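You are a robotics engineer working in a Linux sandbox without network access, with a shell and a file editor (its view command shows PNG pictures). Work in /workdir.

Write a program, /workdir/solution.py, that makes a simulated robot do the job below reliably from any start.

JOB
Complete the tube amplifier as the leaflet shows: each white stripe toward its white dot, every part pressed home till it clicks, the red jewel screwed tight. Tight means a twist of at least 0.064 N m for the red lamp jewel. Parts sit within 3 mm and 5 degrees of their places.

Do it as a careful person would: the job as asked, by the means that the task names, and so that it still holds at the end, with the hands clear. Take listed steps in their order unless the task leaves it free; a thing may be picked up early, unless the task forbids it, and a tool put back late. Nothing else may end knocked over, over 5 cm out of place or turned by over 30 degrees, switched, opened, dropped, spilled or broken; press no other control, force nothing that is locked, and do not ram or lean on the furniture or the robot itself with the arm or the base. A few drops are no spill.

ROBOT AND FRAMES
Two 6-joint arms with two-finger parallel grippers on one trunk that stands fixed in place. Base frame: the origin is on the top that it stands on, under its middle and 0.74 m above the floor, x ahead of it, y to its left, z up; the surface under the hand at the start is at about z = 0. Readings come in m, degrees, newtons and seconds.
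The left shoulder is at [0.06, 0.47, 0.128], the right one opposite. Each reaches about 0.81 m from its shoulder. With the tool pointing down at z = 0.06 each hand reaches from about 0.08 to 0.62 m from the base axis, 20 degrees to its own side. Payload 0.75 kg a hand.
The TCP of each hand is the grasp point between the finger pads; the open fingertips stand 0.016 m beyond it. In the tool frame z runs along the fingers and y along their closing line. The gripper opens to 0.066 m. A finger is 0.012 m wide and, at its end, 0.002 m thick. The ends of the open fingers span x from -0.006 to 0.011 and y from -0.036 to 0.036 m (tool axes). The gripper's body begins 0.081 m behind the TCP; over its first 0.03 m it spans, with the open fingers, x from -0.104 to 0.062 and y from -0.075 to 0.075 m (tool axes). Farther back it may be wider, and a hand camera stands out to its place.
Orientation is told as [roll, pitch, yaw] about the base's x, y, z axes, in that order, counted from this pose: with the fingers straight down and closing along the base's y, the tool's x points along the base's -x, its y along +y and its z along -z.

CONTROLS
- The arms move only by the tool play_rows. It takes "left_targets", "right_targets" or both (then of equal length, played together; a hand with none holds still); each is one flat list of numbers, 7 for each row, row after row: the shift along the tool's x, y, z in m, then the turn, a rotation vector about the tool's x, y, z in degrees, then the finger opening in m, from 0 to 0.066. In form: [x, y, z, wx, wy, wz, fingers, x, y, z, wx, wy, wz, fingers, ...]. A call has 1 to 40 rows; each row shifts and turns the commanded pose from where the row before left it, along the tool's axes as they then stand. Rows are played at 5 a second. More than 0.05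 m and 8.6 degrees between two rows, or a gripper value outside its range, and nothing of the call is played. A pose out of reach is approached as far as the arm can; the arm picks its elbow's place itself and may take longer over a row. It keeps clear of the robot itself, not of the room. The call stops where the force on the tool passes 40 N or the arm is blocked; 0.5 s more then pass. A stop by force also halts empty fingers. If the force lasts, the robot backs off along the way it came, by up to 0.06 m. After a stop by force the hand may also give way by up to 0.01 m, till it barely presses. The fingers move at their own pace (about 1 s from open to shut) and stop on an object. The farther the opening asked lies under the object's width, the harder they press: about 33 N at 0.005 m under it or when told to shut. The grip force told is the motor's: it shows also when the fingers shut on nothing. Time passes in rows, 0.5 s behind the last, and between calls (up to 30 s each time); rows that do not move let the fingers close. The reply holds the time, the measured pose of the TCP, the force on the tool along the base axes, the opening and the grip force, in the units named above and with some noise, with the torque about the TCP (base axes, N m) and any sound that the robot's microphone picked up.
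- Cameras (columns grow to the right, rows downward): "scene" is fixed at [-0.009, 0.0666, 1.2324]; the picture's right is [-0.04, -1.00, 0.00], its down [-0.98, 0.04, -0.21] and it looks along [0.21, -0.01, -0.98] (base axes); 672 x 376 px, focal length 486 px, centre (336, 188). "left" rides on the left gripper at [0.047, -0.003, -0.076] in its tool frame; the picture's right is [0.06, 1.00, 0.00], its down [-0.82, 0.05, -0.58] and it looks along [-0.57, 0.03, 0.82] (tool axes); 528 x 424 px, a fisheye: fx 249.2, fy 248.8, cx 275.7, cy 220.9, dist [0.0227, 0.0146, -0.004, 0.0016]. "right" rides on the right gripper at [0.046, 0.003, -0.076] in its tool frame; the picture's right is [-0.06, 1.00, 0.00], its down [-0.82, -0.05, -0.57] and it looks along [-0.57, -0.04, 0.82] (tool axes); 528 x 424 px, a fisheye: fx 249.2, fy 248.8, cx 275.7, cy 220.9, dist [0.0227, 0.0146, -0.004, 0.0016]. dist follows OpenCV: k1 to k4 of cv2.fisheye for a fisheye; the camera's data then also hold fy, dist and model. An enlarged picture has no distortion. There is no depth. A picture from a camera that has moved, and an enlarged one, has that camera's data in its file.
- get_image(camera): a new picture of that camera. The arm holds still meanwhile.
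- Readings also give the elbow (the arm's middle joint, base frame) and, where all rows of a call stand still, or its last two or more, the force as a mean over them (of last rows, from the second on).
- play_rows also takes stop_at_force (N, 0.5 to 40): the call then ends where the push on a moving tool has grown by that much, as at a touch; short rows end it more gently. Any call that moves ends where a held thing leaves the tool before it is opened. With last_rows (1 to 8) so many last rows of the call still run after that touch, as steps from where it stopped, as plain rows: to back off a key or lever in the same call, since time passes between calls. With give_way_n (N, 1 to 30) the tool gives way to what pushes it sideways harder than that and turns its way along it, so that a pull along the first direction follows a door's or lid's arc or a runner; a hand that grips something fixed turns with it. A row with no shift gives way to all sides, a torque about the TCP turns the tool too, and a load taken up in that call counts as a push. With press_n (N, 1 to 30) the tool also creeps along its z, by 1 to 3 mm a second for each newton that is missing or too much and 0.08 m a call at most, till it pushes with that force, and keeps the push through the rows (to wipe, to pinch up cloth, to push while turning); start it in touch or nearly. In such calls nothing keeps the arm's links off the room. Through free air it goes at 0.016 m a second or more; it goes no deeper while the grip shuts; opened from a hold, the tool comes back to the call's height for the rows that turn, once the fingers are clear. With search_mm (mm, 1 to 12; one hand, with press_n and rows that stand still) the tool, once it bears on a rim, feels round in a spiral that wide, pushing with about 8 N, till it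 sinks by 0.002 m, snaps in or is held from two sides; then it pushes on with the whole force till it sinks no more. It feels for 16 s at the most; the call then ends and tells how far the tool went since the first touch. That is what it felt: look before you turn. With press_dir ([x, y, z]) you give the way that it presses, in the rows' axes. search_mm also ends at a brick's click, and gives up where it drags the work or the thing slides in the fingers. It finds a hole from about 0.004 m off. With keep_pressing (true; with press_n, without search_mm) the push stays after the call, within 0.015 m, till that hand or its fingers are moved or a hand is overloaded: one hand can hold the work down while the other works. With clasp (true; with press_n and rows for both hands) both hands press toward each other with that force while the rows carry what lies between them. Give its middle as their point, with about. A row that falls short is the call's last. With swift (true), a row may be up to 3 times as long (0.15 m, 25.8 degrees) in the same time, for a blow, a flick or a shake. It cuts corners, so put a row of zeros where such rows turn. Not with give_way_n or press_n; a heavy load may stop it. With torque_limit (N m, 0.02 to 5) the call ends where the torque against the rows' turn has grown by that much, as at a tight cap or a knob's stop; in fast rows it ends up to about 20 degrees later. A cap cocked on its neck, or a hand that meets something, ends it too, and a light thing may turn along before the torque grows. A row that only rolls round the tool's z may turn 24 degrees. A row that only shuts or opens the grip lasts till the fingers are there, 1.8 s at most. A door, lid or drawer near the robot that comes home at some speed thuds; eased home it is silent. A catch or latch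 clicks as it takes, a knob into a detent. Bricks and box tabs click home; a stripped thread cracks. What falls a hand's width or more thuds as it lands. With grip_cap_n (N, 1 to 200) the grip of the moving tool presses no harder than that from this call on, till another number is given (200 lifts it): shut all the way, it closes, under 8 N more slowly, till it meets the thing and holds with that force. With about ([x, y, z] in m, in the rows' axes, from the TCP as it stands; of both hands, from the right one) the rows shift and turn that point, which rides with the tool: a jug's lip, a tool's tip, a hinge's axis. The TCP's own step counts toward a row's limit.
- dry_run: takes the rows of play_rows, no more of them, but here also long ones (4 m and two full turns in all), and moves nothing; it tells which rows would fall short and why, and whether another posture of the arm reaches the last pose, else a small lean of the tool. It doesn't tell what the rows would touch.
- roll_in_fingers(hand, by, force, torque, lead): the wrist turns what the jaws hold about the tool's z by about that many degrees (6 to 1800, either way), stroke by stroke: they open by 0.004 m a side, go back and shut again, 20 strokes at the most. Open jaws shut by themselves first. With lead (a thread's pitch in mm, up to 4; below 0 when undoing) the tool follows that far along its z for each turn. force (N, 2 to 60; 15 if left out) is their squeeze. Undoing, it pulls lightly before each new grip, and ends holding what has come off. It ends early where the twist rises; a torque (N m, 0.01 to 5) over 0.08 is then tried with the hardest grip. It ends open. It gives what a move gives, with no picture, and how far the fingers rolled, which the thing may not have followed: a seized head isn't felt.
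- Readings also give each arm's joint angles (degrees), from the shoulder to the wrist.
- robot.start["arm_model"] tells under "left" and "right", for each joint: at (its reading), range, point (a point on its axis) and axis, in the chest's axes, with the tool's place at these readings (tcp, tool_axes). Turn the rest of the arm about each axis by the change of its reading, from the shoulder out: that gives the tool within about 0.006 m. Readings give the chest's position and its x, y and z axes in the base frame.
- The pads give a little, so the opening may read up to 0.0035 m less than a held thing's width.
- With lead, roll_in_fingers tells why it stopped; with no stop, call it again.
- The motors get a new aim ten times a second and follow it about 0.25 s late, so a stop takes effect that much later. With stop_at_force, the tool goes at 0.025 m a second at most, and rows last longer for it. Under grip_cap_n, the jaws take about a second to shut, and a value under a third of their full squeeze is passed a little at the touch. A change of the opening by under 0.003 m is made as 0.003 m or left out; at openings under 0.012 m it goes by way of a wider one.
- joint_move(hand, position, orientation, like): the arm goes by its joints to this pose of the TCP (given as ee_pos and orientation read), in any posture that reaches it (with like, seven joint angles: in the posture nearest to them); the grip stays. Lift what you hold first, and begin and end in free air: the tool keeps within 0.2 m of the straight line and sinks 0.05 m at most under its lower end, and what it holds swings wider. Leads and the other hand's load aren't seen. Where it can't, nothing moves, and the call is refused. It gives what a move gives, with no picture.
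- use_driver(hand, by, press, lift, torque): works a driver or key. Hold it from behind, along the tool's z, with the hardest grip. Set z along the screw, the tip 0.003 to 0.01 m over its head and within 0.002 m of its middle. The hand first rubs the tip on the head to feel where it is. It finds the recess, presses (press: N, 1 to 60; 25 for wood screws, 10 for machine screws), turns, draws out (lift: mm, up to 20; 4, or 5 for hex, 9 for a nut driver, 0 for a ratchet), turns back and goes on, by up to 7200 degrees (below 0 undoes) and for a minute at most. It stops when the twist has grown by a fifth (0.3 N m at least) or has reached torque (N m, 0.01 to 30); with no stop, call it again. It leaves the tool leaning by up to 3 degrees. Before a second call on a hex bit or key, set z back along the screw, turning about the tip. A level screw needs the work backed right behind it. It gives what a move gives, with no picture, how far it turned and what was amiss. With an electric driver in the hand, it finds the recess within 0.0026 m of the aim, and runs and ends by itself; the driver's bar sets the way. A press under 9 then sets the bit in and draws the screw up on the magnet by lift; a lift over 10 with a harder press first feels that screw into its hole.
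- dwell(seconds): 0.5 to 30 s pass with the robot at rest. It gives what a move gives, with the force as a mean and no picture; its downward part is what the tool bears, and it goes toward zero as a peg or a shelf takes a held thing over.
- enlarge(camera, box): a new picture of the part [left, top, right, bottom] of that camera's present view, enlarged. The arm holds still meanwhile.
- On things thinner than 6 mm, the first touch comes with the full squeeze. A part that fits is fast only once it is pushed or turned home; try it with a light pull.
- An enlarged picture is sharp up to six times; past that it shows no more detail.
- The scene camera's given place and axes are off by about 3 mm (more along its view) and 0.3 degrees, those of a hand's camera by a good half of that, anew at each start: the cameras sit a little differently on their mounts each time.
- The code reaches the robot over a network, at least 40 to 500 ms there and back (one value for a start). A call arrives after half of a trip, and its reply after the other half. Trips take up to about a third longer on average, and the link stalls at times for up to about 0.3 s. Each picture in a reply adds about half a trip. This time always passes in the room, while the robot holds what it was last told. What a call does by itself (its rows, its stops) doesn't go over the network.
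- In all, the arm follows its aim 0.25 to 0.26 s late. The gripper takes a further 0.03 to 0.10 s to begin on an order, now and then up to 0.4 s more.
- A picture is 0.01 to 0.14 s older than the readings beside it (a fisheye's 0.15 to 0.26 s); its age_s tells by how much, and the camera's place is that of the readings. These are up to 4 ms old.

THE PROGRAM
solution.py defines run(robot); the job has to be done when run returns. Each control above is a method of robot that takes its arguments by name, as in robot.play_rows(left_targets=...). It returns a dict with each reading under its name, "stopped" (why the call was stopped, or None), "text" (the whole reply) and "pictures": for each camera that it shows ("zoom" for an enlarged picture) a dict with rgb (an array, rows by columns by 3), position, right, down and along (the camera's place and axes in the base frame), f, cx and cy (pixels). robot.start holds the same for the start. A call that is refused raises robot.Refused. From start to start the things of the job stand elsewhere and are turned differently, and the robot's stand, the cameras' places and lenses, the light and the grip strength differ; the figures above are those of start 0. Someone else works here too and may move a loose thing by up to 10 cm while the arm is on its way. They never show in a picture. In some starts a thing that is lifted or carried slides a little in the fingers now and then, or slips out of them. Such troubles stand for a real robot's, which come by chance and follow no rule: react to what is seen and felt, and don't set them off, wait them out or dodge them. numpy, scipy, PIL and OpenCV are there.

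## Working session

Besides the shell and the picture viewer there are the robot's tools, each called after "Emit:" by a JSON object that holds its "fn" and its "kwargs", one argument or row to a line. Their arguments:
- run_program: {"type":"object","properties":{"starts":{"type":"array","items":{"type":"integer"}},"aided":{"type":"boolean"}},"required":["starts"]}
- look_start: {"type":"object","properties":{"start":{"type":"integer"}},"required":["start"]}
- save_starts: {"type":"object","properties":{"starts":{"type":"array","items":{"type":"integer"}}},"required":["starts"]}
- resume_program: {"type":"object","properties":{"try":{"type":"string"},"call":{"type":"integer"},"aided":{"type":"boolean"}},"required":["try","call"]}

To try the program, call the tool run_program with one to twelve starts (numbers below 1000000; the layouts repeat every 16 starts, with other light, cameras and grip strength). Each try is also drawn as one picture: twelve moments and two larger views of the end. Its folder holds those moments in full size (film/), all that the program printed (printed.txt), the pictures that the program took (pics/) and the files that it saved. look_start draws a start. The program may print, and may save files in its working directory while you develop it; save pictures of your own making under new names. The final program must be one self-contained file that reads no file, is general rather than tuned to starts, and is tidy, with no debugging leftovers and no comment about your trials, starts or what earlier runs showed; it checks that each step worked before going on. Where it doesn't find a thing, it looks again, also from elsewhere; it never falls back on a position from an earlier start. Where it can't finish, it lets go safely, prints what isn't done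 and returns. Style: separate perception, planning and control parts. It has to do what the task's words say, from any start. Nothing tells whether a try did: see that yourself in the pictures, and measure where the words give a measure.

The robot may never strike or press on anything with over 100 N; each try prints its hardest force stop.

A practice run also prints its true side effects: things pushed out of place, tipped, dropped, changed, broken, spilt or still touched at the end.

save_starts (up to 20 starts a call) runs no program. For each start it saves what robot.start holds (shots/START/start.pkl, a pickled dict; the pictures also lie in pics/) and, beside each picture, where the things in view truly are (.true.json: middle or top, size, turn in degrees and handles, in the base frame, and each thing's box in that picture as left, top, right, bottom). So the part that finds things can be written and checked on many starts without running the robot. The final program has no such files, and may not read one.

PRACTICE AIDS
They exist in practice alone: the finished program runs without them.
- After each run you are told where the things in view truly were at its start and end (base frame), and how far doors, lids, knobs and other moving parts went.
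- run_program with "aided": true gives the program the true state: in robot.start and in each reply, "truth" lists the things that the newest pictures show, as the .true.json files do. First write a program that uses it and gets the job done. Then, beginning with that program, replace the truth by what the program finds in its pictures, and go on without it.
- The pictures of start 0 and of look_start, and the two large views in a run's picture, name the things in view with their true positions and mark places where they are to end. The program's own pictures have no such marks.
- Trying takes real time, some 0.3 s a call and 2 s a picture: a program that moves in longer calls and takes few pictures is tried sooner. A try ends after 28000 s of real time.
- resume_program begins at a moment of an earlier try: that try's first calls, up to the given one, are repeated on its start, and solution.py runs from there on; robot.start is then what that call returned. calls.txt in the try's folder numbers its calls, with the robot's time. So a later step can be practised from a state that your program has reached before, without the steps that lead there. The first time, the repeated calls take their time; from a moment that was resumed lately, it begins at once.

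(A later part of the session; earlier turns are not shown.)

```bash
cd /workdir; cat src/s9_steps.py
```

```text
# ======================================================================================
# Control: the steps of the assembly
# ======================================================================================

ATTEMPTS, PECKS, GOOD_SEATING, POOR_SEATING = 14, 7, 3.0, 5.0
HARDEST_PUSH, STROKES, STALLS, SCREWING_GRIP, FULL_GRIP = 36, 36, 4, 20, 200


class Assembler:
    """Takes the parts home one by one, and checks each step."""

    def __init__(self, cell, observer):
        self.cell, self.observer, self.scene, self.planner = cell, observer, cell.scene, cell.planner
        self.heard, self.done, self.lost_at, self.surveys = cell.heard, set(), None, 0

    def left_to_do(self):
        return [seat for seat in SEATS if seat not in self.done]

    def holder(self):
        return next((arm for arm in self.cell.arms if arm.held), None)

    def assemble(self):
        """Fill the seats in their order, starting over where a step fails."""
        attempts = Counter()
        while self.left_to_do():
            seat = self.left_to_do()[0]
            attempts[seat] += 1
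            if attempts[seat] > ATTEMPTS:
                raise Failed(f"{seat.name}: given up after {ATTEMPTS} attempts")
            self.heard.clear()
            try:
                self.prepare(seat, attempts[seat])
                if not self.heard["pop"]:
                    self.fill(seat)
            except (Failed, self.cell.robot.Refused) as error:
                print(f"{seat.name}: {error}")
                if isinstance(error, Lost):
                    self.lost_at = error.place
            if seat.kind is SHIELD and self.heard["pop"]:
                self.free_tube_under(seat)

    def prepare(self, seat, attempt):
        """Look for what was lost, and clear the hands and the seat of what does not belong there. When
        attempts keep failing, look for the chassis anew, or give up the grasp."""
        if self.lost_at is not None:
            area, self.lost_at = area_round(self.lost_at, 0.14), None
            self.observer.survey(area)
        if attempt % 3 == 0:
            self.observer.follow_chassis(next(arm for arm in self.cell.arms if not arm.held))
        needed = None if seat in self.scene.seated else seat.kind
        holder = self.holder()
        if holder and (holder.held.kind is not needed or self.scene.in_the_way(seat) or attempt % 5 == 0):
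            self.put_down(holder)
        for part in self.scene.in_the_way(seat):
            arm = self.take(next(each for each in self.left_to_do() + SEATS if each.kind is part.kind), [part])
            if part.kind is not needed or self.scene.in_the_way(seat):
                self.put_down(arm)

    def fill(self, seat):
        if seat not in self.scene.seated:
            self.insert(self.regrasp_for(self.holder() or self.take(seat), seat), seat)
        if seat.kind is JEWEL:
            self.screw_tight(seat)
        elif not self.heard["snap"]:
            self.press_on_top(seat)
        self.done.add(seat)

    def unseat(self, seat):
        """Count the seat's part as a loose one again."""
        self.scene.loose.append(replace(self.scene.seated.pop(seat), score=1.0, lift=seat.entry + HOVER))
        self.done.discard(seat)

    def free_tube_under(self, seat):
        """A shield has pried its tube loose. So it must come off, and the tube must be pressed home again."""
        self.done -= {tube for tube in SEATS if tube.kind is SMALL_TUBE and pose_gap(tube.pose, seat.pose)[0] < 0.01}
        if seat in self.scene.seated:
            self.unseat(seat)

    def clear_hands(self):
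        """Set down what is still held, and take both arms away from the work."""
        for arm in self.cell.arms:
            for _ in range(3):
                with suppress(Failed, self.cell.robot.Refused):
                    if arm.held:
                        self.put_down(arm)
                    self.cell.park(arm)

    # ---- picking up

    def choose(self, seat, parts):
        """The one of the parts that is best to take for the seat, and the move to take it."""
        for tight in (False, True):
            moves = [(self.planner.pick(arm, part, seat, tight), part) for part in parts for arm in self.cell.arms]
            rated = [(move.cost + 3 * part.count_in(self.scene.letdowns) - 10 * min(part.score, SURE_SCORE), move, part)
                     for move, part in moves if move]
            if rated:
                return min(rated, key=lambda item: item[0])[1:]
        self.surveys += 1
        self.observer.survey(swing=(12, -12, 6, -6)[self.surveys % 4])
        raise Failed(f"no {seat.kind.name} was seen where a hand can take it")

    def take(self, seat, parts=None):
        """Pick up a loose part for the seat and return the arm that holds it."""
        move, part = self.choose(seat, parts or [part for part in self.scene.loose if part.kind is seat.kind])
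        try:
            move = self.approach(move, part, seat)
            self.close_on(move.arm, part, move.pose)
        except Failed:
            self.scene.letdowns.append(copy(part))
            self.planner.failed_moves.append(move)
            raise
        self.scene.loose.remove(part)
        self.lift(move.arm, part.lift)
        if part.lift < APPROACH:
            move.arm.glide(backed_off(move.pose, APPROACH))
        return move.arm

    def approach(self, move, part, seat):
        """Go to a loose part and look at it from close by. Returns the move as it then should be."""
        arm = move.arm
        for _ in range(2):
            self.cell.make_way(arm, move.pose, backed_off(move.pose, APPROACH))
            arm.set_fingers(move.opening)
            self.cell.travel(arm, backed_off(move.pose, APPROACH))
            if not self.observer.confirm(arm, part):
                raise Lost(f"the {part.kind.name} is not where it was seen", part.middle)
            move = self.planner.pick(arm, part, seat) or self.planner.pick(arm, part, seat, tight=True) or move
            shift, turn = pose_gap(backed_off(move.pose, APPROACH), arm.pose())
            if shift < 0.02 and turn < rad(16):
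                break
        else:
            self.cell.travel(arm, backed_off(move.pose, APPROACH))
        arm.set_fingers(move.opening)
        return move

    @staticmethod
    def close_on(arm, part, pose):
        """Slide the open fingers round a part and shut them."""
        arm.glide(backed_off(pose, 0.035))
        arm.settle(backed_off(pose, 0.035), 1.5 * MM, 2)
        arm.glide(backed_off(pose, 0.003), 0.008, free=False)
        if arm.miss(backed_off(pose, 0.003)) < 6 * MM:
            arm.glide(pose, free=False)
            arm.settle(pose, 3 * MM, 2)
        opening = arm.opening
        if arm.miss(pose) < 4 * MM:
            arm.set_fingers(0.0)
            if arm.grips(part.kind):
                arm.hold(part)
                arm.grip = centred_in_fingers(part.kind, arm.grip)
                return
        arm.set_fingers(opening)
        arm.glide(backed_off(pose, APPROACH))
        raise Lost(f"the fingers did not get round the {part.kind.name}", part.middle)

    def lift(self, arm, height):
        """Raise the held part straight up. What sticks is pulled harder and harder, and at last let go."""
        start = arm.pose()
        arm.glide(shifted(start, 0.009 * UP), free=False)
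        for _ in range(14):
            if arm.height_over(start) > 0.003:
                arm.glide(shifted(start, UP * max(height, 0.012)), 0.007, free=False)
                return
            if arm.push() < -HARDEST_PUSH or arm.lean(-3, arm.pose())["stopped"]:
                break
        arm.relax(open_for(arm.held.kind, 0.01))
        self.scene.loose.append(self.let_go(arm, arm.opening, APPROACH))
        raise Failed("the part does not come free")

    # ---- changing the grasp

    def regrasp_for(self, arm, seat):
        """Pass the part on or set it down till a hand holds it so that it can go home."""
        for _ in range(5):
            move = self.planner.seating(arm, seat)
            if move and move.cost < GOOD_SEATING:
                return arm
            moves = self.planner.handover(arm, seat)
            if move and move.cost < (moves[0].cost if moves else POOR_SEATING):
                return arm
            if moves:
                arm = self.hand_over(*moves)
            else:
                self.put_down(arm)
                arm = self.take(seat)
        raise Failed(f"no way was found to hold the {seat.kind.name} for its seat")

    def hand_over(self, give, take):
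        """Pass the held part to the other hand. Returns the arm that then holds it."""
        giver, taker = give.arm, take.arm
        grasp = inverse(give.pose @ giver.grip) @ take.pose
        self.cell.make_way(giver, give.pose)
        self.cell.travel(giver, give.pose)
        taker.set_fingers(take.opening)
        before = giver.carried().pose
        self.cell.travel(taker, backed_off(before @ grasp, APPROACH))
        seen = self.observer.measure_held(giver)
        if pointing(seen) @ pointing(before) < 0.9:
            return giver
        unrolled = frame(axes_from(pointing(seen), axes(before)[:, 0]), place(seen))
        try:
            self.close_on(taker, replace(giver.held, pose=seen), unrolled @ grasp)
        except Lost as error:
            raise Failed(error) from error
        self.let_go(giver, open_for(giver.held.kind), APPROACH)
        self.observer.measure_held(taker)
        return taker

    def put_down(self, arm):
        move = self.planner.put_down(arm)
        if move is None:
            raise Failed(f"there is no free place for the {arm.held.kind.name}")
        self.cell.make_way(arm, move.pose)
        self.cell.travel(arm, shifted(move.pose, 0.03 * UP))
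        arm.glide(shifted(move.pose, -0.001 * UP), 0.006, free=False)
        self.scene.loose.append(replace(arm.carried(), lift=Part.lift))
        self.let_go(arm, move.opening, APPROACH)

    @staticmethod
    def let_go(arm, opening, distance):
        part, arm.held = arm.carried(), None
        arm.set_fingers(opening)
        arm.glide(backed_off(arm.pose(), distance), 0.008, free=False)
        return part

    # ---- seating

    def watch(self, arm):
        """Bring the other hand's camera to where it sees the part at this arm's fingers."""
        spotter = self.cell.other(arm)
        view = self.planner.watch(spotter, arm)
        if view is None:
            raise Failed("the other hand cannot get a view of the seat")
        spotter.set_fingers(WIDE_OPEN)
        self.cell.travel(spotter, view.pose)

    def line_up(self, arm, seat):
        """Hold the part over its seat, upright and with the stripe toward the dot. Tells whether the
        grasp allows that."""
        part, watched = arm.held, False
        for _ in range(8):
            move = self.planner.seating(arm, seat)
            if move is None:
                return False
            arm.carried().roll_to(arm.pose() @ inverse(move.pose) @ seat.pose)
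            arm.hold(part)
            hover = shifted(move.pose, UP * (seat.entry + HOVER))
            if arm.miss(hover) > 0.01:
                if not watched:
                    self.cell.make_way(arm, hover)
                self.cell.travel(arm, hover)
            arm.settle(hover, 1.5 * MM, 2)
            if not watched or self.cell.parked(self.cell.other(arm)):
                self.watch(arm)
                watched = True
            before = arm.grip
            self.observer.measure_held(arm)
            shift, turn = pose_gap(before, arm.grip)
            if (part.stripe_seen or part.kind.stripe is None) and shift < 4 * MM and turn < rad(12):
                return True
        raise Failed(f"the stripe of the {part.kind.name} was not found")

    def insert(self, arm, seat):
        """Take the held part home and let go of it. If it does not go in, it is drawn out again."""
        if not self.line_up(arm, seat):
            arm = self.regrasp_for(arm, seat)
            if not self.line_up(arm, seat):
                raise Failed(f"the {seat.kind.name} cannot go home in this grasp")
        home, opening = seat.pose @ inverse(arm.grip), open_for(seat.kind, 0.01)
        try:
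            self.feel_in(arm, seat, home)
            self.press(arm, seat.push, home)
            if not (self.heard["snap"] or seat.kind.stands and not self.heard["pop"]):
                raise Failed(f"the {seat.kind.name} did not click home")
        except Failed:
            if arm.held:
                arm.relax(0.0)
                self.lift(arm, seat.entry + HOVER - arm.height_over(home))
            raise
        fall = max(arm.height_over(home) - 0.004, 0.0)
        part = self.scene.seated[seat] = replace(arm.carried(), pose=shifted(arm.carried().pose, -fall * UP))
        if seat.push:
            arm.relax(0.0 if seat.kind.short else opening)
        self.let_go(arm, opening, 0.045 + fall)
        self.check(arm, seat)
        if self.heard["pop"]:
            raise Failed(f"the {part.kind.name} came loose again")

    def feel_in(self, arm, seat, home):
        """Lower the part gently till it rests deep in its seat. Where it is caught higher up, it is
        raised and tried again a little to the side."""
        for peck in range(PECKS):
            aim = shifted(home, seat.play * np.sqrt(max(peck - 1, 0) / (PECKS - 2)) * level_directions(2.4 * peck))
            arm.poise(shifted(aim, UP * (seat.entry + 0.004)), 8)
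            arm.sink(aim)
            if arm.height_over(aim) < seat.deep or self.heard["pop"]:
                return
        raise Failed(f"the {seat.kind.name} did not go into its seat")

    def press(self, arm, limit, home):
        """Bear down harder and harder till something is heard, the push is at its limit or the grip slips."""
        last = arm.pose()
        for _ in range(14):
            if self.heard or arm.push() > limit - 1 or arm.height_over(home) < -0.004:
                break
            since, last = last, arm.pose()
            if arm.lean(np.clip(0.8 * (limit - arm.push()), 2, 4), since)["stopped"]:
                break

    def press_on_top(self, seat):
        """Press a part that stands in its seat home with the fingertips."""
        move = self.planner.top_press(seat)
        if move is None:
            raise Failed(f"there is no room to press the {seat.kind.name}")
        arm, proud = move.arm, place(self.scene.seated[seat].pose)[2] - place(seat.pose)[2]
        self.cell.make_way(arm, move.pose)
        arm.set_fingers(move.opening)
        self.cell.travel(arm, shifted(move.pose, (proud + 0.02) * UP))
        arm.poise(shifted(move.pose, (proud + 0.006) * UP), 3)
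        arm.sink(move.pose)
        if arm.height_over(move.pose) < proud + 0.003:
            self.press(arm, HARDEST_PUSH, move.pose)
        arm.glide(shifted(move.pose, 0.03 * UP), free=False)
        if not self.heard["snap"]:
            self.unseat(seat)
        if not self.heard["snap"] or self.heard["pop"]:
            raise Failed(f"the {seat.kind.name} did not click home")

    def check(self, arm, seat):
        """See that the part that was just let go stands in its seat, with its stripe toward the dot."""
        part, leeway = self.scene.seated[seat], 3 * MM if self.heard["snap"] else min(seat.deep, 9 * MM)
        for _ in range(2):
            score = self.observer.measure_at_rest(part, arm)
            if not part.stripe_seen:
                part.roll_to(seat.pose)
            shift, turn = pose_gap(part.pose, seat.pose)
            if score > 0.25 and shift < leeway and turn < rad(6 if seat.kind is JEWEL else 4.5):
                return
        self.unseat(seat)
        raise Failed(f"the {part.kind.name} does not sit right")

    # ---- screwing

    def screw_tight(self, seat):
        """Turn the jewel stroke by stroke till it is down and stands up to the twist several times running."""
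        plan = self.planner.stroke(seat)
        if plan is None:
            raise Failed("there is no room to turn the jewel")
        (arm, poses), opening = plan, open_for(seat.kind, 0.01)
        self.cell.make_way(arm, *poses)
        arm.set_fingers(opening)
        self.cell.travel(arm, backed_off(poses[0], 0.03))
        arm.limit_grip(SCREWING_GRIP)
        try:
            stalls = 0
            for _ in range(STROKES):
                stalls = stalls + 1 if self.stroke(arm, seat, poses, opening) else 0
                if stalls == STALLS:
                    break
        finally:
            arm.set_fingers(opening)
            arm.limit_grip(FULL_GRIP)
            arm.glide(backed_off(arm.pose(), 0.045), 0.008, free=False)
        jewel = self.scene.seated[seat]
        self.observer.measure_at_rest(jewel, arm)
        if stalls < STALLS or place(jewel.pose)[2] > place(seat.pose)[2] + 1.5 * MM:
            raise Failed("the jewel is not tight yet")

    @staticmethod
    def stroke(arm, seat, poses, opening):
        """Grip, turn and let go. Tells whether the twist stopped the turn."""
        if arm.adrift:
            arm.anchor()
        arm.glide(poses[0], 0.008, free=False)
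        arm.settle(poses[0], 1.5 * MM, 2)
        arm.set_fingers(0.0)
        if not arm.grips(seat.kind):
            raise Failed(f"the fingers did not get round the {seat.kind.name}")
        reply = arm.follow(arm.kin.joints_for(poses[1:]), free=False, torque_limit=2 * JEWEL_TWIST)
        arm.set_fingers(opening)
        return "torque" in (reply["stopped"] or "")


def run(robot):
    cell = Cell(robot)
    observer = Observer(cell)
    assembler = Assembler(cell, observer)
    try:
        for arm in cell.arms:
            observer.calibrate(arm)
        observer.first_survey()
        assembler.assemble()
    except (Failed, robot.Refused) as error:
        print(error)
    assembler.clear_hands()
    missing = [seat.name for seat in assembler.left_to_do()]
    print("Not done: " + ", ".join(missing) if missing else "The amplifier is complete.")
```

```bash
cd /workdir; ls runs/025_start130; for s in 129 130 131 132 136 138 140; do echo == $s; cat runs/025_start$s/printed.txt | head -20; done; cat dev/lg.sh
```

```text
calls.txt
film
film.png
log.txt
ov
pics
printed.txt
solution.py
st
== 129
pointer knob 1: the pointer knob is not where it was seen
The amplifier is complete.
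== 130
pointer knob 1: the pointer knob is not where it was seen
pointer knob 1: the pointer knob came loose again
pointer knob 1: the pointer knob did not click home
red jewel: the jewel is not tight yet
red jewel: the jewel is not tight yet
The amplifier is complete.
== 131
black power tube 2: the black power tube slipped out of the fingers
The amplifier is complete.
== 132
small tube 2: the stripe of the small tube was not found
small tube 2: the stripe of the small tube was not found
pointer knob 1: the pointer knob is not where it was seen
The amplifier is complete.
== 136
red jewel: the left arm does not get to its place
The amplifier is complete.
== 138
pointer knob 1: the pointer knob is not where it was seen
red jewel: the fingers did not get round the red jewel
The amplifier is complete.
== 140
The amplifier is complete.
#!/bin/bash
# lg.sh run from to [pattern-excluded]  : non-call log lines between call numbers
awk -v a=$2 -v b=$3 '{ if (match($0,/[#@][0-9]+/)) n=substr($0,RSTART+1,RLENGTH-1)+0; if (n>=a && n<=b) print }' runs/$1/log.txt | grep -vE "${4:-^    #}" | sed 's/ cpu [0-9.]*$//; s/black power tube/PT/; s/blue capacitor/CAP/; s/brown rectifier/RECT/; s/pointer knob/KNOB/; s/tube shield/SH/; s/small tube/ST/' | cut -c1-${5:-190}
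```

```bash
cd /workdir; cat src/s7_arm.py
```

```text
# ======================================================================================
# Control: one arm
# ======================================================================================

COMPLIANCE = np.array([0.105, 0.105, 0.1, 0.7, 0.5, 0.7])  # degrees for each N m
FRICTION_LAG = np.array([0.27, 0.65, 0.45, 0.25, 0.3, 0.35])
NEAR_ENOUGH = np.array([0.025, 0.025, 0.03, 0.07, 0.05, 0.15])
LEAN_GAIN, WIND_UP, TOUCH = 2.3, 0.005, 4.0
CHASSIS_GUESS = (0.35, 0.03)


class Lost(Failed):
    """A part is not where it was taken to be; `place` is where it was last."""

    def __init__(self, message, last_place):
        super().__init__(message)
        self.place = last_place


def sounds_in(reply):
    lines = [line for line in reply["text"].splitlines() if line.startswith("heard")]
    return re.findall(r"snap|pop|crack", " ".join(lines))


class Arm:
    """Moves one arm to true poses in spite of its sag, friction and joint errors."""

    def __init__(self, robot, name, readings, heard):
        self.robot, self.name, self.readings, self.heard = robot, name, readings, heard
        shoulder = np.add(readings["arm_model"][name]["point"][1], readings["chest position"])
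        mount = inverse(self.read_pose()) @ picture_pose(readings["pictures"][name])
        self.kin = Kinematics(name, shoulder, mount, CHASSIS_GUESS)
        self.lens = View(readings["pictures"][name], np.eye(4))
        self.trim, self.opening, self.held, self.grip = np.zeros(6), WIDE_OPEN, None, None
        self.command, self.adrift, self.at_rest = self.resting_command(), True, False

    # ---- state

    def value(self, key):
        return self.readings[f"{self.name}_{key}"]

    def read_pose(self):
        turn = Rotation.from_euler("xyz", self.value("orientation"), degrees=True).as_matrix()
        return frame(turn @ TOOL_DOWN, self.value("ee_pos"))

    def joints(self):
        coarse, fine = np.delete(self.value("joint angles"), 2), self.kin.backward(self.read_pose())
        return fine if np.abs(fine - coarse).max() < 0.5 else coarse

    def pose(self):
        return self.kin.correction(self.joints()) @ self.read_pose()

    def gap(self):
        return round(float(self.value("finger_gap")), 3)

    def grips(self, kind):
        return -4.5 * MM < self.gap() - kind.width < 3.5 * MM

    def hold(self, part):
        """Note that the part, at its present pose, rides with the tool."""
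        self.held, self.grip = part, inverse(self.pose()) @ part.pose

    def carried(self):
        self.held.pose = self.pose() @ self.grip
        return self.held

    def cargo(self):
        return part_balls(self.held.kind, self.grip) if self.held else np.zeros((0, 4))

    def balls(self):
        return np.r_[hand_balls(self.gap()), self.cargo()]

    def solids(self, loaded=True):
        load = self.carried().solids() if loaded and self.held else []
        return arm_solids(self.kin, self.joints(), self.gap()) + load

    # ---- talking to the robot

    def call(self, control, **arguments):
        reply = getattr(self.robot, control)(**arguments)
        self.readings.update(reply)
        self.heard.update(sounds_in(reply))
        self.at_rest = False
        if reply["stopped"]:
            self.command, self.adrift = self.resting_command(), True
        if self.held and self.opening == 0 and self.gap() < 0.6 * self.held.kind.width:
            part, self.held = self.carried(), None
            raise Lost(f"the {part.kind.name} slipped out of the fingers", part.middle)
        return reply

    def play(self, commands, **options):
        """Play commanded poses as rows."""
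        for first in range(0, len(commands), 40):
            rows = []
            for command in commands[first:first + 40]:
                step = inverse(self.command) @ command
                rows += [*place(step), *np.degrees(rot_vector(axes(step))), self.opening]
                self.command = command
            reply = self.call("play_rows", **{self.name + "_targets": [float(v) for v in rows]}, **options)
            if reply["stopped"]:
                break
        return reply

    def anchor(self):
        """Make the commanded pose known exactly again."""
        command = self.resting_command()
        angles = Rotation.from_matrix(axes(command) @ TOOL_DOWN).as_euler("xyz", degrees=True)
        reply = self.call("joint_move", hand=self.name, position=place(command).tolist(),
                          orientation=angles.tolist(), like=np.insert(self.joints(), 2, 0).tolist())
        if not reply["stopped"]:
            self.command, self.adrift = command, False

    def set_fingers(self, opening):
        self.opening = opening
        for _ in range(3):
            if self.value("finger_force") > 5 if opening == 0 else abs(self.gap() - opening) < 0.0035:
                return
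            self.play([self.command])

    def limit_grip(self, force):
        self.play([self.command], grip_cap_n=force)

    # ---- moving

    def aim(self, joints):
        """The commanded joint angles at which the arm hangs at these readings."""
        return joints - COMPLIANCE * self.kin.gravity_torques(joints) + self.trim

    def resting_command(self):
        return self.kin.forward(self.aim(self.joints()))

    def commands_through(self, aims):
        """Commanded poses that lead through commanded joint angles, linear in the joints."""
        here, commands = self.kin.backward(self.command), []
        for goal in aims:
            count = int(np.abs(goal - here).max() / 20) + 1
            while True:
                poses = np.r_[[commands[-1] if commands else self.command],
                              self.kin.forward(np.linspace(here, goal, count + 1)[1:])]
                shifts, turns = pose_gap(poses[:-1], poses[1:])
                excess = max(shifts.max() / 0.045, turns.max() / rad(8.3))
                if excess <= 1:
                    break
                count = max(count + 1, int(count * excess))
            here, commands = goal, commands + list(poses[1:])
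        return commands

    def follow(self, waypoints, free=True, **options):
        """Go through joint readings, leading each joint by its friction. In free air, what is
        left over at the end corrects the next moves."""
        aims, reached = [], self.joints()
        for joints in waypoints:
            way = np.sign(joints - reached) * (np.abs(joints - reached) > NEAR_ENOUGH)
            aims.append(self.aim(joints) + FRICTION_LAG * way)
            reached = np.where(way, joints, reached)
        reply = self.play(self.commands_through(aims), **options)
        if reply["stopped"] and free:
            raise Failed(f"the {self.name} arm was stopped: {reply['stopped']}")
        if free:
            self.trim = np.clip(self.trim + 0.3 * np.abs(way) * (reached - self.joints()), -0.8, 0.8)
        return reply

    def glide(self, pose, step=0.012, free=True):
        """Go to a pose in a straight line."""
        joints = self.kin.joints_for(straight_line(self.pose(), pose, step))
        if self.kin.room(joints).min() < -4 or np.abs(np.diff(np.r_[[self.joints()], joints], axis=0)).max() > 40:
            raise Failed(f"the {self.name} arm cannot go straight on")
        return self.follow(joints, free)

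    def miss(self, pose):
        """How far the fingertips and the ends of the held part are from where this pose puts them."""
        points = np.r_[[[0, 0.015, FINGER_TIP], [0, -0.015, FINGER_TIP]], self.cargo()[:, :3]]
        return length(transform(self.pose(), points) - transform(pose, points)).max()

    def settle(self, pose, tolerance, tries=4):
        """Creep up on a nearby pose; every move ends a little differently."""
        for _ in range(tries):
            if self.miss(pose) > tolerance:
                self.glide(pose)

    def height_over(self, pose):
        return place(self.pose())[2] - place(pose)[2]

    # ---- feeling and pressing

    def foot_error(self, pose):
        """Where the held part's foot, or else the fingertips, are against where this pose puts them."""
        foot = place(self.grip) if self.held else PAD + UP * FINGER_TIP
        return transform(self.pose(), foot) - transform(pose, foot)

    def poise(self, pose, tries):
        """Come down to a pose from just above it, again and again till the foot is right over its place."""
        for attempt in range(tries):
            self.glide(shifted(pose, 0.007 * UP), free=False)
            self.glide(pose, free=False)
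            error = self.foot_error(pose)
            if length(error * [1, 1, 0.15]) < (0.45 + 0.05 * attempt) * MM:
                return
            self.command, self.adrift = shifted(self.command, 0.4 * error), True

    def sink(self, pose):
        """Creep on down toward a pose till the tool touches something. Creeping has none of a move's
        scatter, and it is steered so that the foot stays over its place."""
        while True:
            start = self.pose()
            goal = self.kin.joints_for(shifted(start, -self.foot_error(pose) * [1, 1, 0] - 0.015 * UP))
            aim = self.kin.backward(self.command) + self.aim(goal) - self.aim(self.joints())
            way = unit(place(inverse(self.command) @ self.kin.forward(aim)))
            self.play([self.command] * 5, press_n=TOUCH, press_dir=way.tolist())
            sunk = -self.height_over(start)
            touches = sunk < 0.4 * MM
            self.command, self.adrift = self.command @ frame(position=way * (WIND_UP if touches else sunk)), True
            if touches or self.height_over(pose) < -0.004:
                return

    def lean(self, force, since):
        """Bear down with about this many newtons more, without pushing to the side, and make up for
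        what has given way since the tool had that pose."""
        joints = self.joints()
        given = self.kin.joints_for(shifted(self.pose(), self.height_over(since) * UP)) - joints
        levers = (place(self.kin.true_pose(joints + 0.01 * np.eye(6))) - place(self.kin.true_pose(joints))) / rad(0.01)
        aim = self.kin.backward(self.command) + 0.8 * given - LEAN_GAIN * COMPLIANCE * force * levers[:, 2]
        return self.play(self.commands_through([aim]))

    def push(self):
        return self.value("force")[2]

    def relax(self, opening):
        """Stop bearing on anything. The fingers go to the opening meanwhile, lest they pry what they hold."""
        self.opening = opening
        self.play(self.commands_through([self.aim(self.joints())]))

    # ---- pictures

    def picture(self, box=None):
        if not self.at_rest:
            self.call("dwell", seconds=0.5)
            self.at_rest = True
        if box is None:
            picture = self.robot.get_image(camera=self.name)["pictures"][self.name]
        else:
            picture = self.robot.enlarge(camera=self.name, box=[int(v) for v in box])["pictures"]["zoom"]
        return View(picture, self.kin.camera_pose(self.joints(), picture_pose(picture)))

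    def eye(self):
        return place(self.pose() @ self.kin.camera_in_tool())

    def close_up(self, points, margin=12):
        """An enlarged picture that takes in the given points."""
        pixels = self.lens.project(points, self.pose() @ self.kin.camera_in_tool())
        half = np.clip(np.ptp(pixels, axis=0).max() / 2 + margin, 44, 150)
        middle = np.clip((pixels.min(0) + pixels.max(0)) / 2, half, self.lens.size - half)
        return self.picture([*(middle - half), *(middle + half)])


# ======================================================================================
# Control: both arms in the scene
# ======================================================================================

class Cell:
    """Takes the arms from place to place without touching anything."""

    def __init__(self, robot):
        readings, self.heard = dict(robot.start), Counter()
        self.robot, self.arms = robot, [Arm(robot, name, readings, self.heard) for name in SIDES]
        self.scene = Scene([TABLE] + BEYOND_TABLE + CHASSIS + FITTINGS + BOARD)
        self.planner = Planner(self.scene, self.arms)
        self.other = self.planner.other

    def travel_to_joints(self, arm, goal):
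        """Go to joint angles, with the other arm making way if need be."""
        for _ in range(3):
            if arm.adrift:
                with suppress(self.robot.Refused):
                    arm.anchor()
            route = self.planner.path(arm, goal)
            if route is None and not self.parked(self.other(arm)) and goal is not PARKED:
                self.park(self.other(arm))
                route = self.planner.path(arm, goal)
            if route is None:
                raise Failed(f"there is no free way for the {arm.name} arm")
            arm.follow(np.repeat(route, 2, 0)[:-1])
            if np.abs(arm.joints() - goal).max() < 2.5:
                return
            arm.adrift = True
        raise Failed(f"the {arm.name} arm does not get to its place")

    def travel(self, arm, pose):
        self.travel_to_joints(arm, arm.kin.joints_for(pose))

    @staticmethod
    def parked(arm):
        return np.abs(arm.joints() - PARKED).max() < 3

    def park(self, arm):
        if not self.parked(arm):
            self.travel_to_joints(arm, PARKED)

    def make_way(self, arm, *poses):
        """Park the other arm if it stands near where this one is to go."""
        other = self.other(arm)
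        if self.planner.gaps(arm, np.stack(poses)[None], arm.balls(), other.solids())[0] < 0.025:
            self.park(other)
```

```bash
cd /workdir; cat src/s8_observe.py src/s2_job.py
```

```text
# ======================================================================================
# Control: moving the cameras to see
# ======================================================================================

# Views of the chassis: the hand's yaw, tilt and lean in degrees, its distance, and the y it looks at.
CALIBRATION_VIEWS = [(0, -15, 0, 0.24, 0.08), (50, -10, 0, 0.22, 0.1), (100, -25, 10, 0.24, 0.03),
                     (-40, -10, 25, 0.24, 0.1), (40, -35, -25, 0.26, 0.08), (0, 15, 0, 0.22, 0.12),
                     (90, -55, 0, 0.27, 0.0), (20, -50, 20, 0.24, -0.02)]
# Arcs round the shoulder from which the table is surveyed: radius, the hand's tilt and yaw, headings.
SURVEY_ARCS = [(0.18, 0, 0, (-50, 0, 48, 95)), (0.31, 0, 0, (88, 55, 15, -25)),
               (0.41, 3, 0, (-5, 22, 50, 76)), (0.54, 20, 168, (68, 47, 26))]
SURVEY_WINDOW, SURVEY_BOXES = np.array([[106, 0], [446, 170]]), [(106, 0, 276, 170), (276, 0, 446, 170)]
STEREO_STEP = 0.035 * Y_AXIS
ENOUGH_MARKS, BETWEEN_ARMS = 110, 1.5 * MM


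def calibration_poses(kin):
    for yaw, tilt, lean, distance, y in CALIBRATION_VIEWS:
        rotation = rot_z(kin.side * rad(yaw)) @ rot_y(rad(tilt)) @ rot_x(kin.side * rad(lean)) @ TOOL_DOWN
        eye = [-0.03, -kin.side * y, DECK] - rotation @ [-0.3, 0, 0.95] * distance
        yield frame(rotation, eye - rotation @ place(kin.mount))


def survey_poses(kin, swing):
    for radius, tilt, yaw, headings in SURVEY_ARCS:
        for heading in headings:
            turn = rot_z(kin.side * rad(heading + swing))
            rotation = turn @ rot_y(-rad(tilt)) @ rot_z(kin.side * rad(yaw)) @ TOOL_DOWN
            eye = kin.true_shoulder * [1, 1, 0] + turn @ [radius, 0, 0.35]
            yield frame(rotation, eye - rotation @ place(kin.mount))


def area_round(point, reach):
    return np.clip([point[:2] - reach, point[:2] + reach], *TABLE_AREA)


def centred_in_fingers(kind, grip):
    """The pose in the tool frame that a part takes when the flat pads shut on it."""
    axis, middle = pointing(grip) * [1, 0, 1], transform(grip, kind.middle) * [1, 0, 1]
    rotation = axes_from(axis, axes(grip)[:, 0])
    return frame(rotation, middle - rotation @ kind.middle)


class Observer:
    """Takes pictures and keeps the scene up to date."""

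    def __init__(self, cell):
        self.cell, self.scene, self.planner = cell, cell.scene, cell.planner

    def calibrate(self, arm):
        """Find the chassis, and fit the arm's errors to views of it from several sides."""
        kin = arm.kin
        self.cell.park(self.cell.other(arm))
        for y in (0.16, 0.06, 0.22):
            self.cell.travel(arm, frame(TOOL_DOWN, (-0.08, -kin.side * y, 0.27)))
            if self.sight_chassis(arm, (0.1, 0.22), rad(np.arange(-16, 17, 4)), 6):
                break
        else:
            raise Failed("the chassis was not found")
        for pose in calibration_poses(kin):
            if self.planner.can_stand(arm, pose):
                self.cell.travel(arm, pose)
                self.sight_chassis(arm, (0.016, 0.016), rad([-3, 0, 3]), 2)
        self.cell.park(arm)
        if len(kin.sightings) < 5:
            raise Failed("the chassis showed in too few pictures")

    @staticmethod
    def sight_chassis(arm, reach, turns, count):
        view = arm.picture()
        pose, weights, met = find_chassis(view, reach, turns, count, ANY_WAY)
        if met >= ENOUGH_MARKS:
            arm.kin.learn(arm.joints(), view.read_pose, pose, weights)
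        return met >= ENOUGH_MARKS

    def follow_chassis(self, arm):
        """Allow for the board having slid on the table."""
        self.cell.park(self.cell.other(arm))
        slides = []
        for pose in calibration_poses(arm.kin):
            if len(slides) < 3 and self.planner.can_stand(arm, pose):
                self.cell.travel(arm, pose)
                view = arm.picture()
                view.blinds = self.scene.on_deck() + arm.solids()[:2]
                seen, _, met = find_chassis(view, (0.024, 0.024), rad([-4, -2, 0, 2, 4]), 4, LEVEL_ONLY)
                if met >= ENOUGH_MARKS / 3:
                    slide = seen @ inverse(view.pose)
                    slides.append([*transform(slide, DECK_MIDDLE)[:2], rot_vector(axes(slide))[2]])
        if len(slides) == 3:
            x, y, turn = np.median(slides, 0)
            for each in self.cell.arms:
                each.kin.allow_for(frame(rot_z(turn), (x, y, 0)))

    # ---- the table

    def tour(self, area, swing):
        """Take each arm in turn to the places from which the area shows."""
        spots = np.c_[grid(*np.linspace(*area, 4).T * 0.6 + area.mean(0)[:, None] * 0.4), np.zeros(16)]
        for arm in self.cell.arms:
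            self.cell.park(arm)
        for arm in self.cell.arms:
            for pose in survey_poses(arm.kin, swing):
                pixels = arm.lens.project(spots, pose @ arm.kin.mount)
                useful = area is TABLE_AREA or within(SURVEY_WINDOW, pixels).any()
                if useful and self.planner.can_stand(arm, pose):
                    with suppress(Failed):
                        self.cell.travel(arm, pose)
                        yield arm
            self.cell.park(arm)

    def first_survey(self):
        """Find the parts, and whatever else stands on the table."""
        self.scene.fixed += stand_solids([arm.kin for arm in self.cell.arms])
        views, votes = [], 0
        for arm in self.tour(TABLE_AREA, 0):
            views += [arm.picture(box) for box in SURVEY_BOXES]
            first = arm.picture()
            way = 1 if self.planner.can_stand(arm, arm.pose() @ frame(position=STEREO_STEP)) else -1
            arm.play([arm.command @ frame(position=way * STEREO_STEP)])
            votes = votes + filled_voxels(*[first, arm.picture()][::way])
        self.scene.obstacles = find_obstacles(votes, self.scene.fixed)
        self.list_parts(views, TABLE_AREA)

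    def survey(self, area=TABLE_AREA, swing=0):
        self.list_parts([arm.picture(box) for arm in self.tour(area, swing) for box in SURVEY_BOXES], area)

    def list_parts(self, views, area):
        scene = self.scene
        scene.loose = [part for part in scene.loose if not within(area, part.middle)]
        elsewhere = scene.parts() + [arm.held for arm in self.cell.arms if arm.held]
        wanted = KIT - Counter(part.kind for part in elsewhere)
        for view in views:
            view.blinds = scene.on_deck()
        for part in find_parts(views, wanted, scene.solids(tight=True), area, scene.letdowns):
            part.pose = come_to_rest(part, views_of(part.middle, views))
            part.note_stripe(views_of(part.middle, views))
            scene.loose.append(part)

    # ---- single parts

    def close_up(self, arm, part, slack=0.0):
        """A picture of the part that knows what stands in front of it."""
        corners = np.concatenate([solid.corners for solid in part.solids()])
        view = arm.close_up(corners)
        blinds = self.scene.solids(part) + [s for each in self.cell.arms for s in each.solids(loaded=False)]
        view.blinds = [solid for solid in solids_between(blinds, corners, view.eye)
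                       if solid.distance(np.stack([view.eye, part.middle])).min() > 0.002
                       and solid.high[2] > corners[:, 2].min() + 0.003]
        view.slack = slack
        return view

    def confirm(self, arm, part):
        """Check from close by that a loose part lies where it was seen, or has only rolled a little, and
        refine its pose."""
        views, sideways = [self.close_up(arm, part)], np.cross(pointing(part.pose), UP)
        guesses = [shifted(end, roll * MM * sideways) for roll in (0, -6, 6, -12, 12)
                   for end in (part.pose, end_for_end(part.kind, part.pose))]
        spread = doubt(np.eye(3), (1.5, 1.5, 10), (5, 5, 0.7))
        score, pose = best_fit(part.kind, guesses, views, 4 * MM, spread, shape_score)
        moved = max(length(transform(pose, part.kind.middle) - part.middle) - 2 * MM, 0)
        if score < 0.36 + 16 * moved - 0.03 * min(part.count_in(self.scene.letdowns), 3):
            return False
        if moved > 2 * MM:
            part.stripe_seen, part.unseen = False, np.ones(len(ROLLS))
        part.pose = pose
        part.pose = come_to_rest(part, views)
        part.note_stripe(views)
        return True

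    def measure_held(self, arm):
        """Find how the held part sits in the fingers. Returns its pose as the other hand sees it."""
        arm.grip = centred_in_fingers(arm.held.kind, arm.grip)
        part = arm.carried()
        views = [self.close_up(arm, part), self.close_up(self.cell.other(arm), part, BETWEEN_ARMS)]
        tool = arm.pose()
        spread = doubt(axes(tool), (1.0, 3 if part.kind.short else 8, 1.0), (4, 0.6, 4))
        guesses = [part.pose, end_for_end(part.kind, part.pose)]
        score, pose = best_fit(part.kind, guesses, views, 4 * MM, spread, shape_score)
        if score < SURE_SCORE or surprise(part.kind, pose, part.pose, spread) > 1:
            guesses += [tool @ frame(rot_y(turn), (x, 0, z)) @ arm.grip
                        for turn, x, z in grid(rad([-20, -8, 0, 8, 20]), (-0.005, 0.005), (-0.003, 0.008))]
            score, pose = best_fit(part.kind, guesses, views, 5 * MM, spread, shape_score)
        if score < 0.25:
            raise Failed(f"the {part.kind.name} does not show clearly in the fingers")
        part.pose = pose
        part.note_stripe(views)
        arm.hold(part)
        return as_seen_in(views[1], part.kind, part.pose)

    def measure_at_rest(self, part, arm):
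        """Refine the pose of a part that was just let go. Returns how well it showed."""
        views = [self.close_up(arm, part), self.close_up(self.cell.other(arm), part, BETWEEN_ARMS)]
        score, part.pose = best_fit(part.kind, [part.pose], views, 3 * MM, score=shape_score)
        part.note_stripe(views)
        return score


# ======================================================================================
# The job: the kit and its parts, measured on the things themselves
# ======================================================================================

BOARD_TOP, DECK = 0.009, 0.057
BOARD_AREA, DECK_AREA = np.array([[-0.152, -0.42], [0.128, 0.42]]), np.array([[-0.105, -0.18], [0.105, 0.18]])
DECK_MIDDLE = np.array([0.0, 0.0, DECK])
CAPACITOR_SOCKETS = [(0.07, y) for y in (-0.011, -0.065)]
OCTAL_SOCKETS = [(-0.004, y) for y in (0.143, 0.077, 0.011, -0.055, -0.136)]
NOVAL_SOCKETS = [(-0.069, y) for y in (0.149, 0.095, 0.041)]
KNOB_SHAFTS = [(-0.066, y) for y in (-0.013, -0.059, -0.105)]
LAMP_POST = (-0.072, -0.157)
OCTAL_TOP, NOVAL_TOP = DECK + 0.0127, DECK + 0.007
SHAFT_TOP, POST_TOP = DECK + 0.015, DECK + 0.0125
WHITE_DOTS = ([(-0.025, y) for _, y in OCTAL_SOCKETS] + [(-0.088, y) for _, y in NOVAL_SOCKETS]
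              + [(-0.084, y) for _, y in KNOB_SHAFTS])


def transformer(right, left, top):
    return Solid(np.r_[grid((0.055, 0.085), (right, left), (DECK, top)),
                       grid((0.042, 0.098), (right + 0.003, left - 0.003), (DECK, top - 0.008))])


def stubs(places, radius, top):
    return [Solid.turned_on_lathe([(0, radius), (top, radius)], at, sides=12) for at in places]


CHASSIS = [Solid.box(*DECK_AREA.T, (0, DECK)), transformer(0.11, 0.172, 0.119),
           transformer(0.034, 0.096, 0.119), transformer(-0.172, -0.1, 0.129)]
FITTINGS = (stubs(CAPACITOR_SOCKETS + OCTAL_SOCKETS, 0.016, OCTAL_TOP) + stubs(NOVAL_SOCKETS, 0.0115, NOVAL_TOP)
            + stubs(KNOB_SHAFTS, 0.003, SHAFT_TOP) + stubs([LAMP_POST], 0.005, POST_TOP))
BOARD = ([Solid.box(*BOARD_AREA.T, (-0.01, BOARD_TOP))]
         + stubs([(0.078, 0.246), (-0.012, 0.246), (-0.012, 0.316), (-0.012, 0.386), (-0.102, 0.386)], 0.02, 0.024)
         + stubs([(-0.102, 0.246), (-0.102, 0.316)], 0.016, 0.022)
         + stubs([(-0.117, y) for y in (-0.244, -0.314, -0.384)], 0.016, 0.018))


def within(area, points):
    return np.all((points[..., :2] > area[0]) & (points[..., :2] < area[1]), -1)


def ground_height(points):
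    """The height of the table, the board or the deck under the points."""
    return np.where(within(DECK_AREA, points), DECK, within(BOARD_AREA, points) * BOARD_TOP)


class Kind:
    """A kind of part: a body round its z axis, with z = 0 at the end that goes in first.

    Sizes are given in millimetres as (height, radius) pairs. `opaque` and `glass` are lists of
    convex outlines; `rims` are the circles that show as edges; `tints` name the colours of some
    stretches of the surface; `stripe` runs along the side that faces the part's x axis. The
    fingers may hold it between the two heights `holds`, where it is `width` wide.
    """

    def __init__(self, name, opaque, glass=(), *, rims, tints, holds, width, stripe=None, stands=False):
        self.name, self.holds, self.width, self.stands = name, np.array(holds) * MM, width * MM, stands
        self.outlines = [np.array(o) * MM for o in (*opaque, *glass)]
        self.solids = [Solid.turned_on_lathe(o, sides=24) for o in self.outlines]
        self.opaque, self.domed = self.solids[:len(opaque)], bool(glass)
        self.rims = np.array(rims) * MM
        self.tints = {tint: np.array(stretch) * MM for tint, stretch in tints.items()}
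        self.stripe = None if stripe is None else np.array(stripe) * MM
        self.height, self.radius = np.concatenate(self.outlines).max(0)
        self.middle, self.short = UP * self.height / 2, self.height < 0.03


OCTAL_BASE, OCTAL_STRIPE = [[(0, 2.8), (1.2, 4), (13, 4)], [(13, 16), (35, 16)]], [(14, 16.2), (33, 16.2)]
CAPACITOR = Kind("blue capacitor", [[(0, 5.1), (1, 6), (11, 6)], [(11, 16), (67, 16)]],
                 rims=[(0, 5.1), (11, 16), (18, 16.2), (20, 16.2), (58, 16.2), (60, 16.2), (67, 16), (67.2, 13.3)],
                 tints={"blue": [(23, 16), (55, 16)]}, holds=(19, 54), width=32)
POWER_TUBE = Kind("black power tube", OCTAL_BASE, [[(35, 14.5), (85, 14.5), (89, 13), (91.3, 10), (93, 4)]],
                  rims=[(13, 16), (35, 16), (45, 13.2), (77.5, 13.2)],
                  tints={"black": [(15, 16), (33, 16)]}, holds=(42, 76), width=29, stripe=OCTAL_STRIPE)
RECTIFIER = Kind("brown rectifier", OCTAL_BASE, [[(35, 17.5), (98, 17.5), (102.5, 15.6), (105.3, 12), (107, 5)]],
                 rims=[(13, 16), (35, 16), (47, 16), (88.5, 16)],
                 tints={"brown": [(15, 16), (33, 16)]}, holds=(43, 88), width=35, stripe=OCTAL_STRIPE)
SMALL_TUBE = Kind("small tube", [[(6.2, 10.3), (10.2, 10.3)]],
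                  [[(10.2, 10.3), (50.5, 10.3), (53.5, 9), (55.3, 6.5), (56.5, 3)]],
                  rims=[(6.2, 10.2), (10.2, 10.2), (17.5, 8.8), (44, 8.8)],
                  tints={"dusky": [(20, 3), (42, 3)], "cream": [(7.2, 10.3), (9.2, 10.3)]},
                  holds=(12, 42), width=20.6, stripe=[(11.3, 10.6), (27.5, 10.6)])
SHIELD = Kind("tube shield", [[(0, 13.5), (59.8, 13.5)], [(59.8, 13), (62, 13)]],
              rims=[(0, 13.5), (0, 11.5), (59.9, 13.2), (62, 13), (62, 5.9)],
              tints={"grey": [(4, 13.5), (58, 13.5), (62, 13), (62, 7)]}, holds=(8, 50), width=27, stands=True)
KNOB = Kind("pointer knob", [[(0, 12.9), (15.6, 12.9)], [(15.6, 12.05), (18.9, 12.05)]],
            rims=[(0, 12.9), (0, 3.5), (15.6, 12.9), (18.9, 12.05)],
            tints={"black": [(0, 6), (0, 12.9), (15.6, 12.9), (18.9, 12.05), (18.9, 4)]},
            holds=(9.5, 9.5), width=25.8, stripe=[(19.3, 12), (19.3, 2)], stands=True)
JEWEL = Kind("red jewel", [[(0, 10.2), (13, 10.2)], [(13, 8.5), (15.8, 8), (18.2, 6.6), (20.1, 4.6), (21.3, 2)]],
             rims=[(0, 10.2), (0, 6), (13, 10.2), (13, 8.5)], tints={"red": [(14, 8.5), (18.2, 6.6), (21.3, 2)]},
             holds=(9.5, 9.5), width=20.2, stands=True)


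@dataclass(eq=False)
class Seat:
    """Where a part is at home. On its way down it may be caught from `entry` over home on, and it is
    surely in at `deep`. It is tried up to `play` to the side, and pushed in the grip with up to `push`
    newtons."""
    name: str
    kind: Kind
    pose: np.ndarray
    entry: float
    deep: float
    play: float
    push: float


def seats(kind, places, above_deck, entry, deep=3.5, play=1.8, push=34):
    """Seats from sizes in millimetres. Every white dot lies on the -x side of its seat."""
    return [Seat(f"{kind.name} {number}" if len(places) > 1 else kind.name, kind,
                 frame(rot_z(np.pi), (x, y, DECK + above_deck * MM)), entry * MM, deep * MM, play * MM, push)
            for number, (x, y) in enumerate(places, 1)]


# In the leaflet's order.
SEATS = (seats(CAPACITOR, CAPACITOR_SOCKETS, 0.8, entry=11.2, deep=9.3)
         + seats(POWER_TUBE, OCTAL_SOCKETS[:4], -0.7, entry=13.4)
         + seats(RECTIFIER, OCTAL_SOCKETS[4:], -0.7, entry=13.4)
         + seats(SMALL_TUBE, NOVAL_SOCKETS, 1.7, entry=6.8)
         + seats(SHIELD, NOVAL_SOCKETS, 0.0, entry=58, deep=40, play=1.2, push=0)
         + seats(KNOB, KNOB_SHAFTS, -0.6, entry=15.5, push=24)
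         + seats(JEWEL, [LAMP_POST], 0.0, entry=12.5, deep=6, push=0))
KIT = Counter(seat.kind for seat in SEATS)
JEWEL_TWIST = 0.064
```

```bash
cd /workdir; grep -nE "^FILL|^!!|^LISTED|END" runs/025_start130/log.txt | cut -c1-200 | tail -22
```

```text
809:FILL@816 t1285 8 small tube 2 attempt 1
884:FILL@881 t1390 9 small tube 3 attempt 1
959:FILL@944 t1490 10 tube shield 1 attempt 1
1052:FILL@1015 t1615 11 tube shield 2 attempt 1
1145:FILL@1091 t1748 12 tube shield 3 attempt 1
1234:FILL@1163 t1856 13 pointer knob 1 attempt 1
1241:!! take@1168 Lost: the pointer knob is not where it was seen
1242:FILL@1168 t1869 13 pointer knob 1 attempt 2
1272:LISTED cpu 26 views 22 knobp 0.68 [-186.2 -76.5 9.5]
1347:!! insert@1275 Failed: the pointer knob came loose again
1348:FILL@1275 t2048 13 pointer knob 1 attempt 3
1392:!! press_on_top@1305 Failed: the pointer knob did not click home
1393:FILL@1305 t2100 13 pointer knob 1 attempt 4
1409:FILL@1317 t2119 13 pointer knob 1 attempt 5
1490:FILL@1374 t2200 14 pointer knob 2 attempt 1
1582:FILL@1446 t2308 15 pointer knob 3 attempt 1
1673:FILL@1511 t2411 16 red jewel attempt 1
1871:!! screw_tight@1679 Failed: the jewel is not tight yet
1872:FILL@1679 t2735 16 red jewel attempt 2
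1904:!! screw_tight@1706 Failed: the jewel is not tight yet
1905:FILL@1706 t2766 16 red jewel attempt 3
1953:END t 2845.3 calls 1749 cpu 199.268984843 rss 457
```

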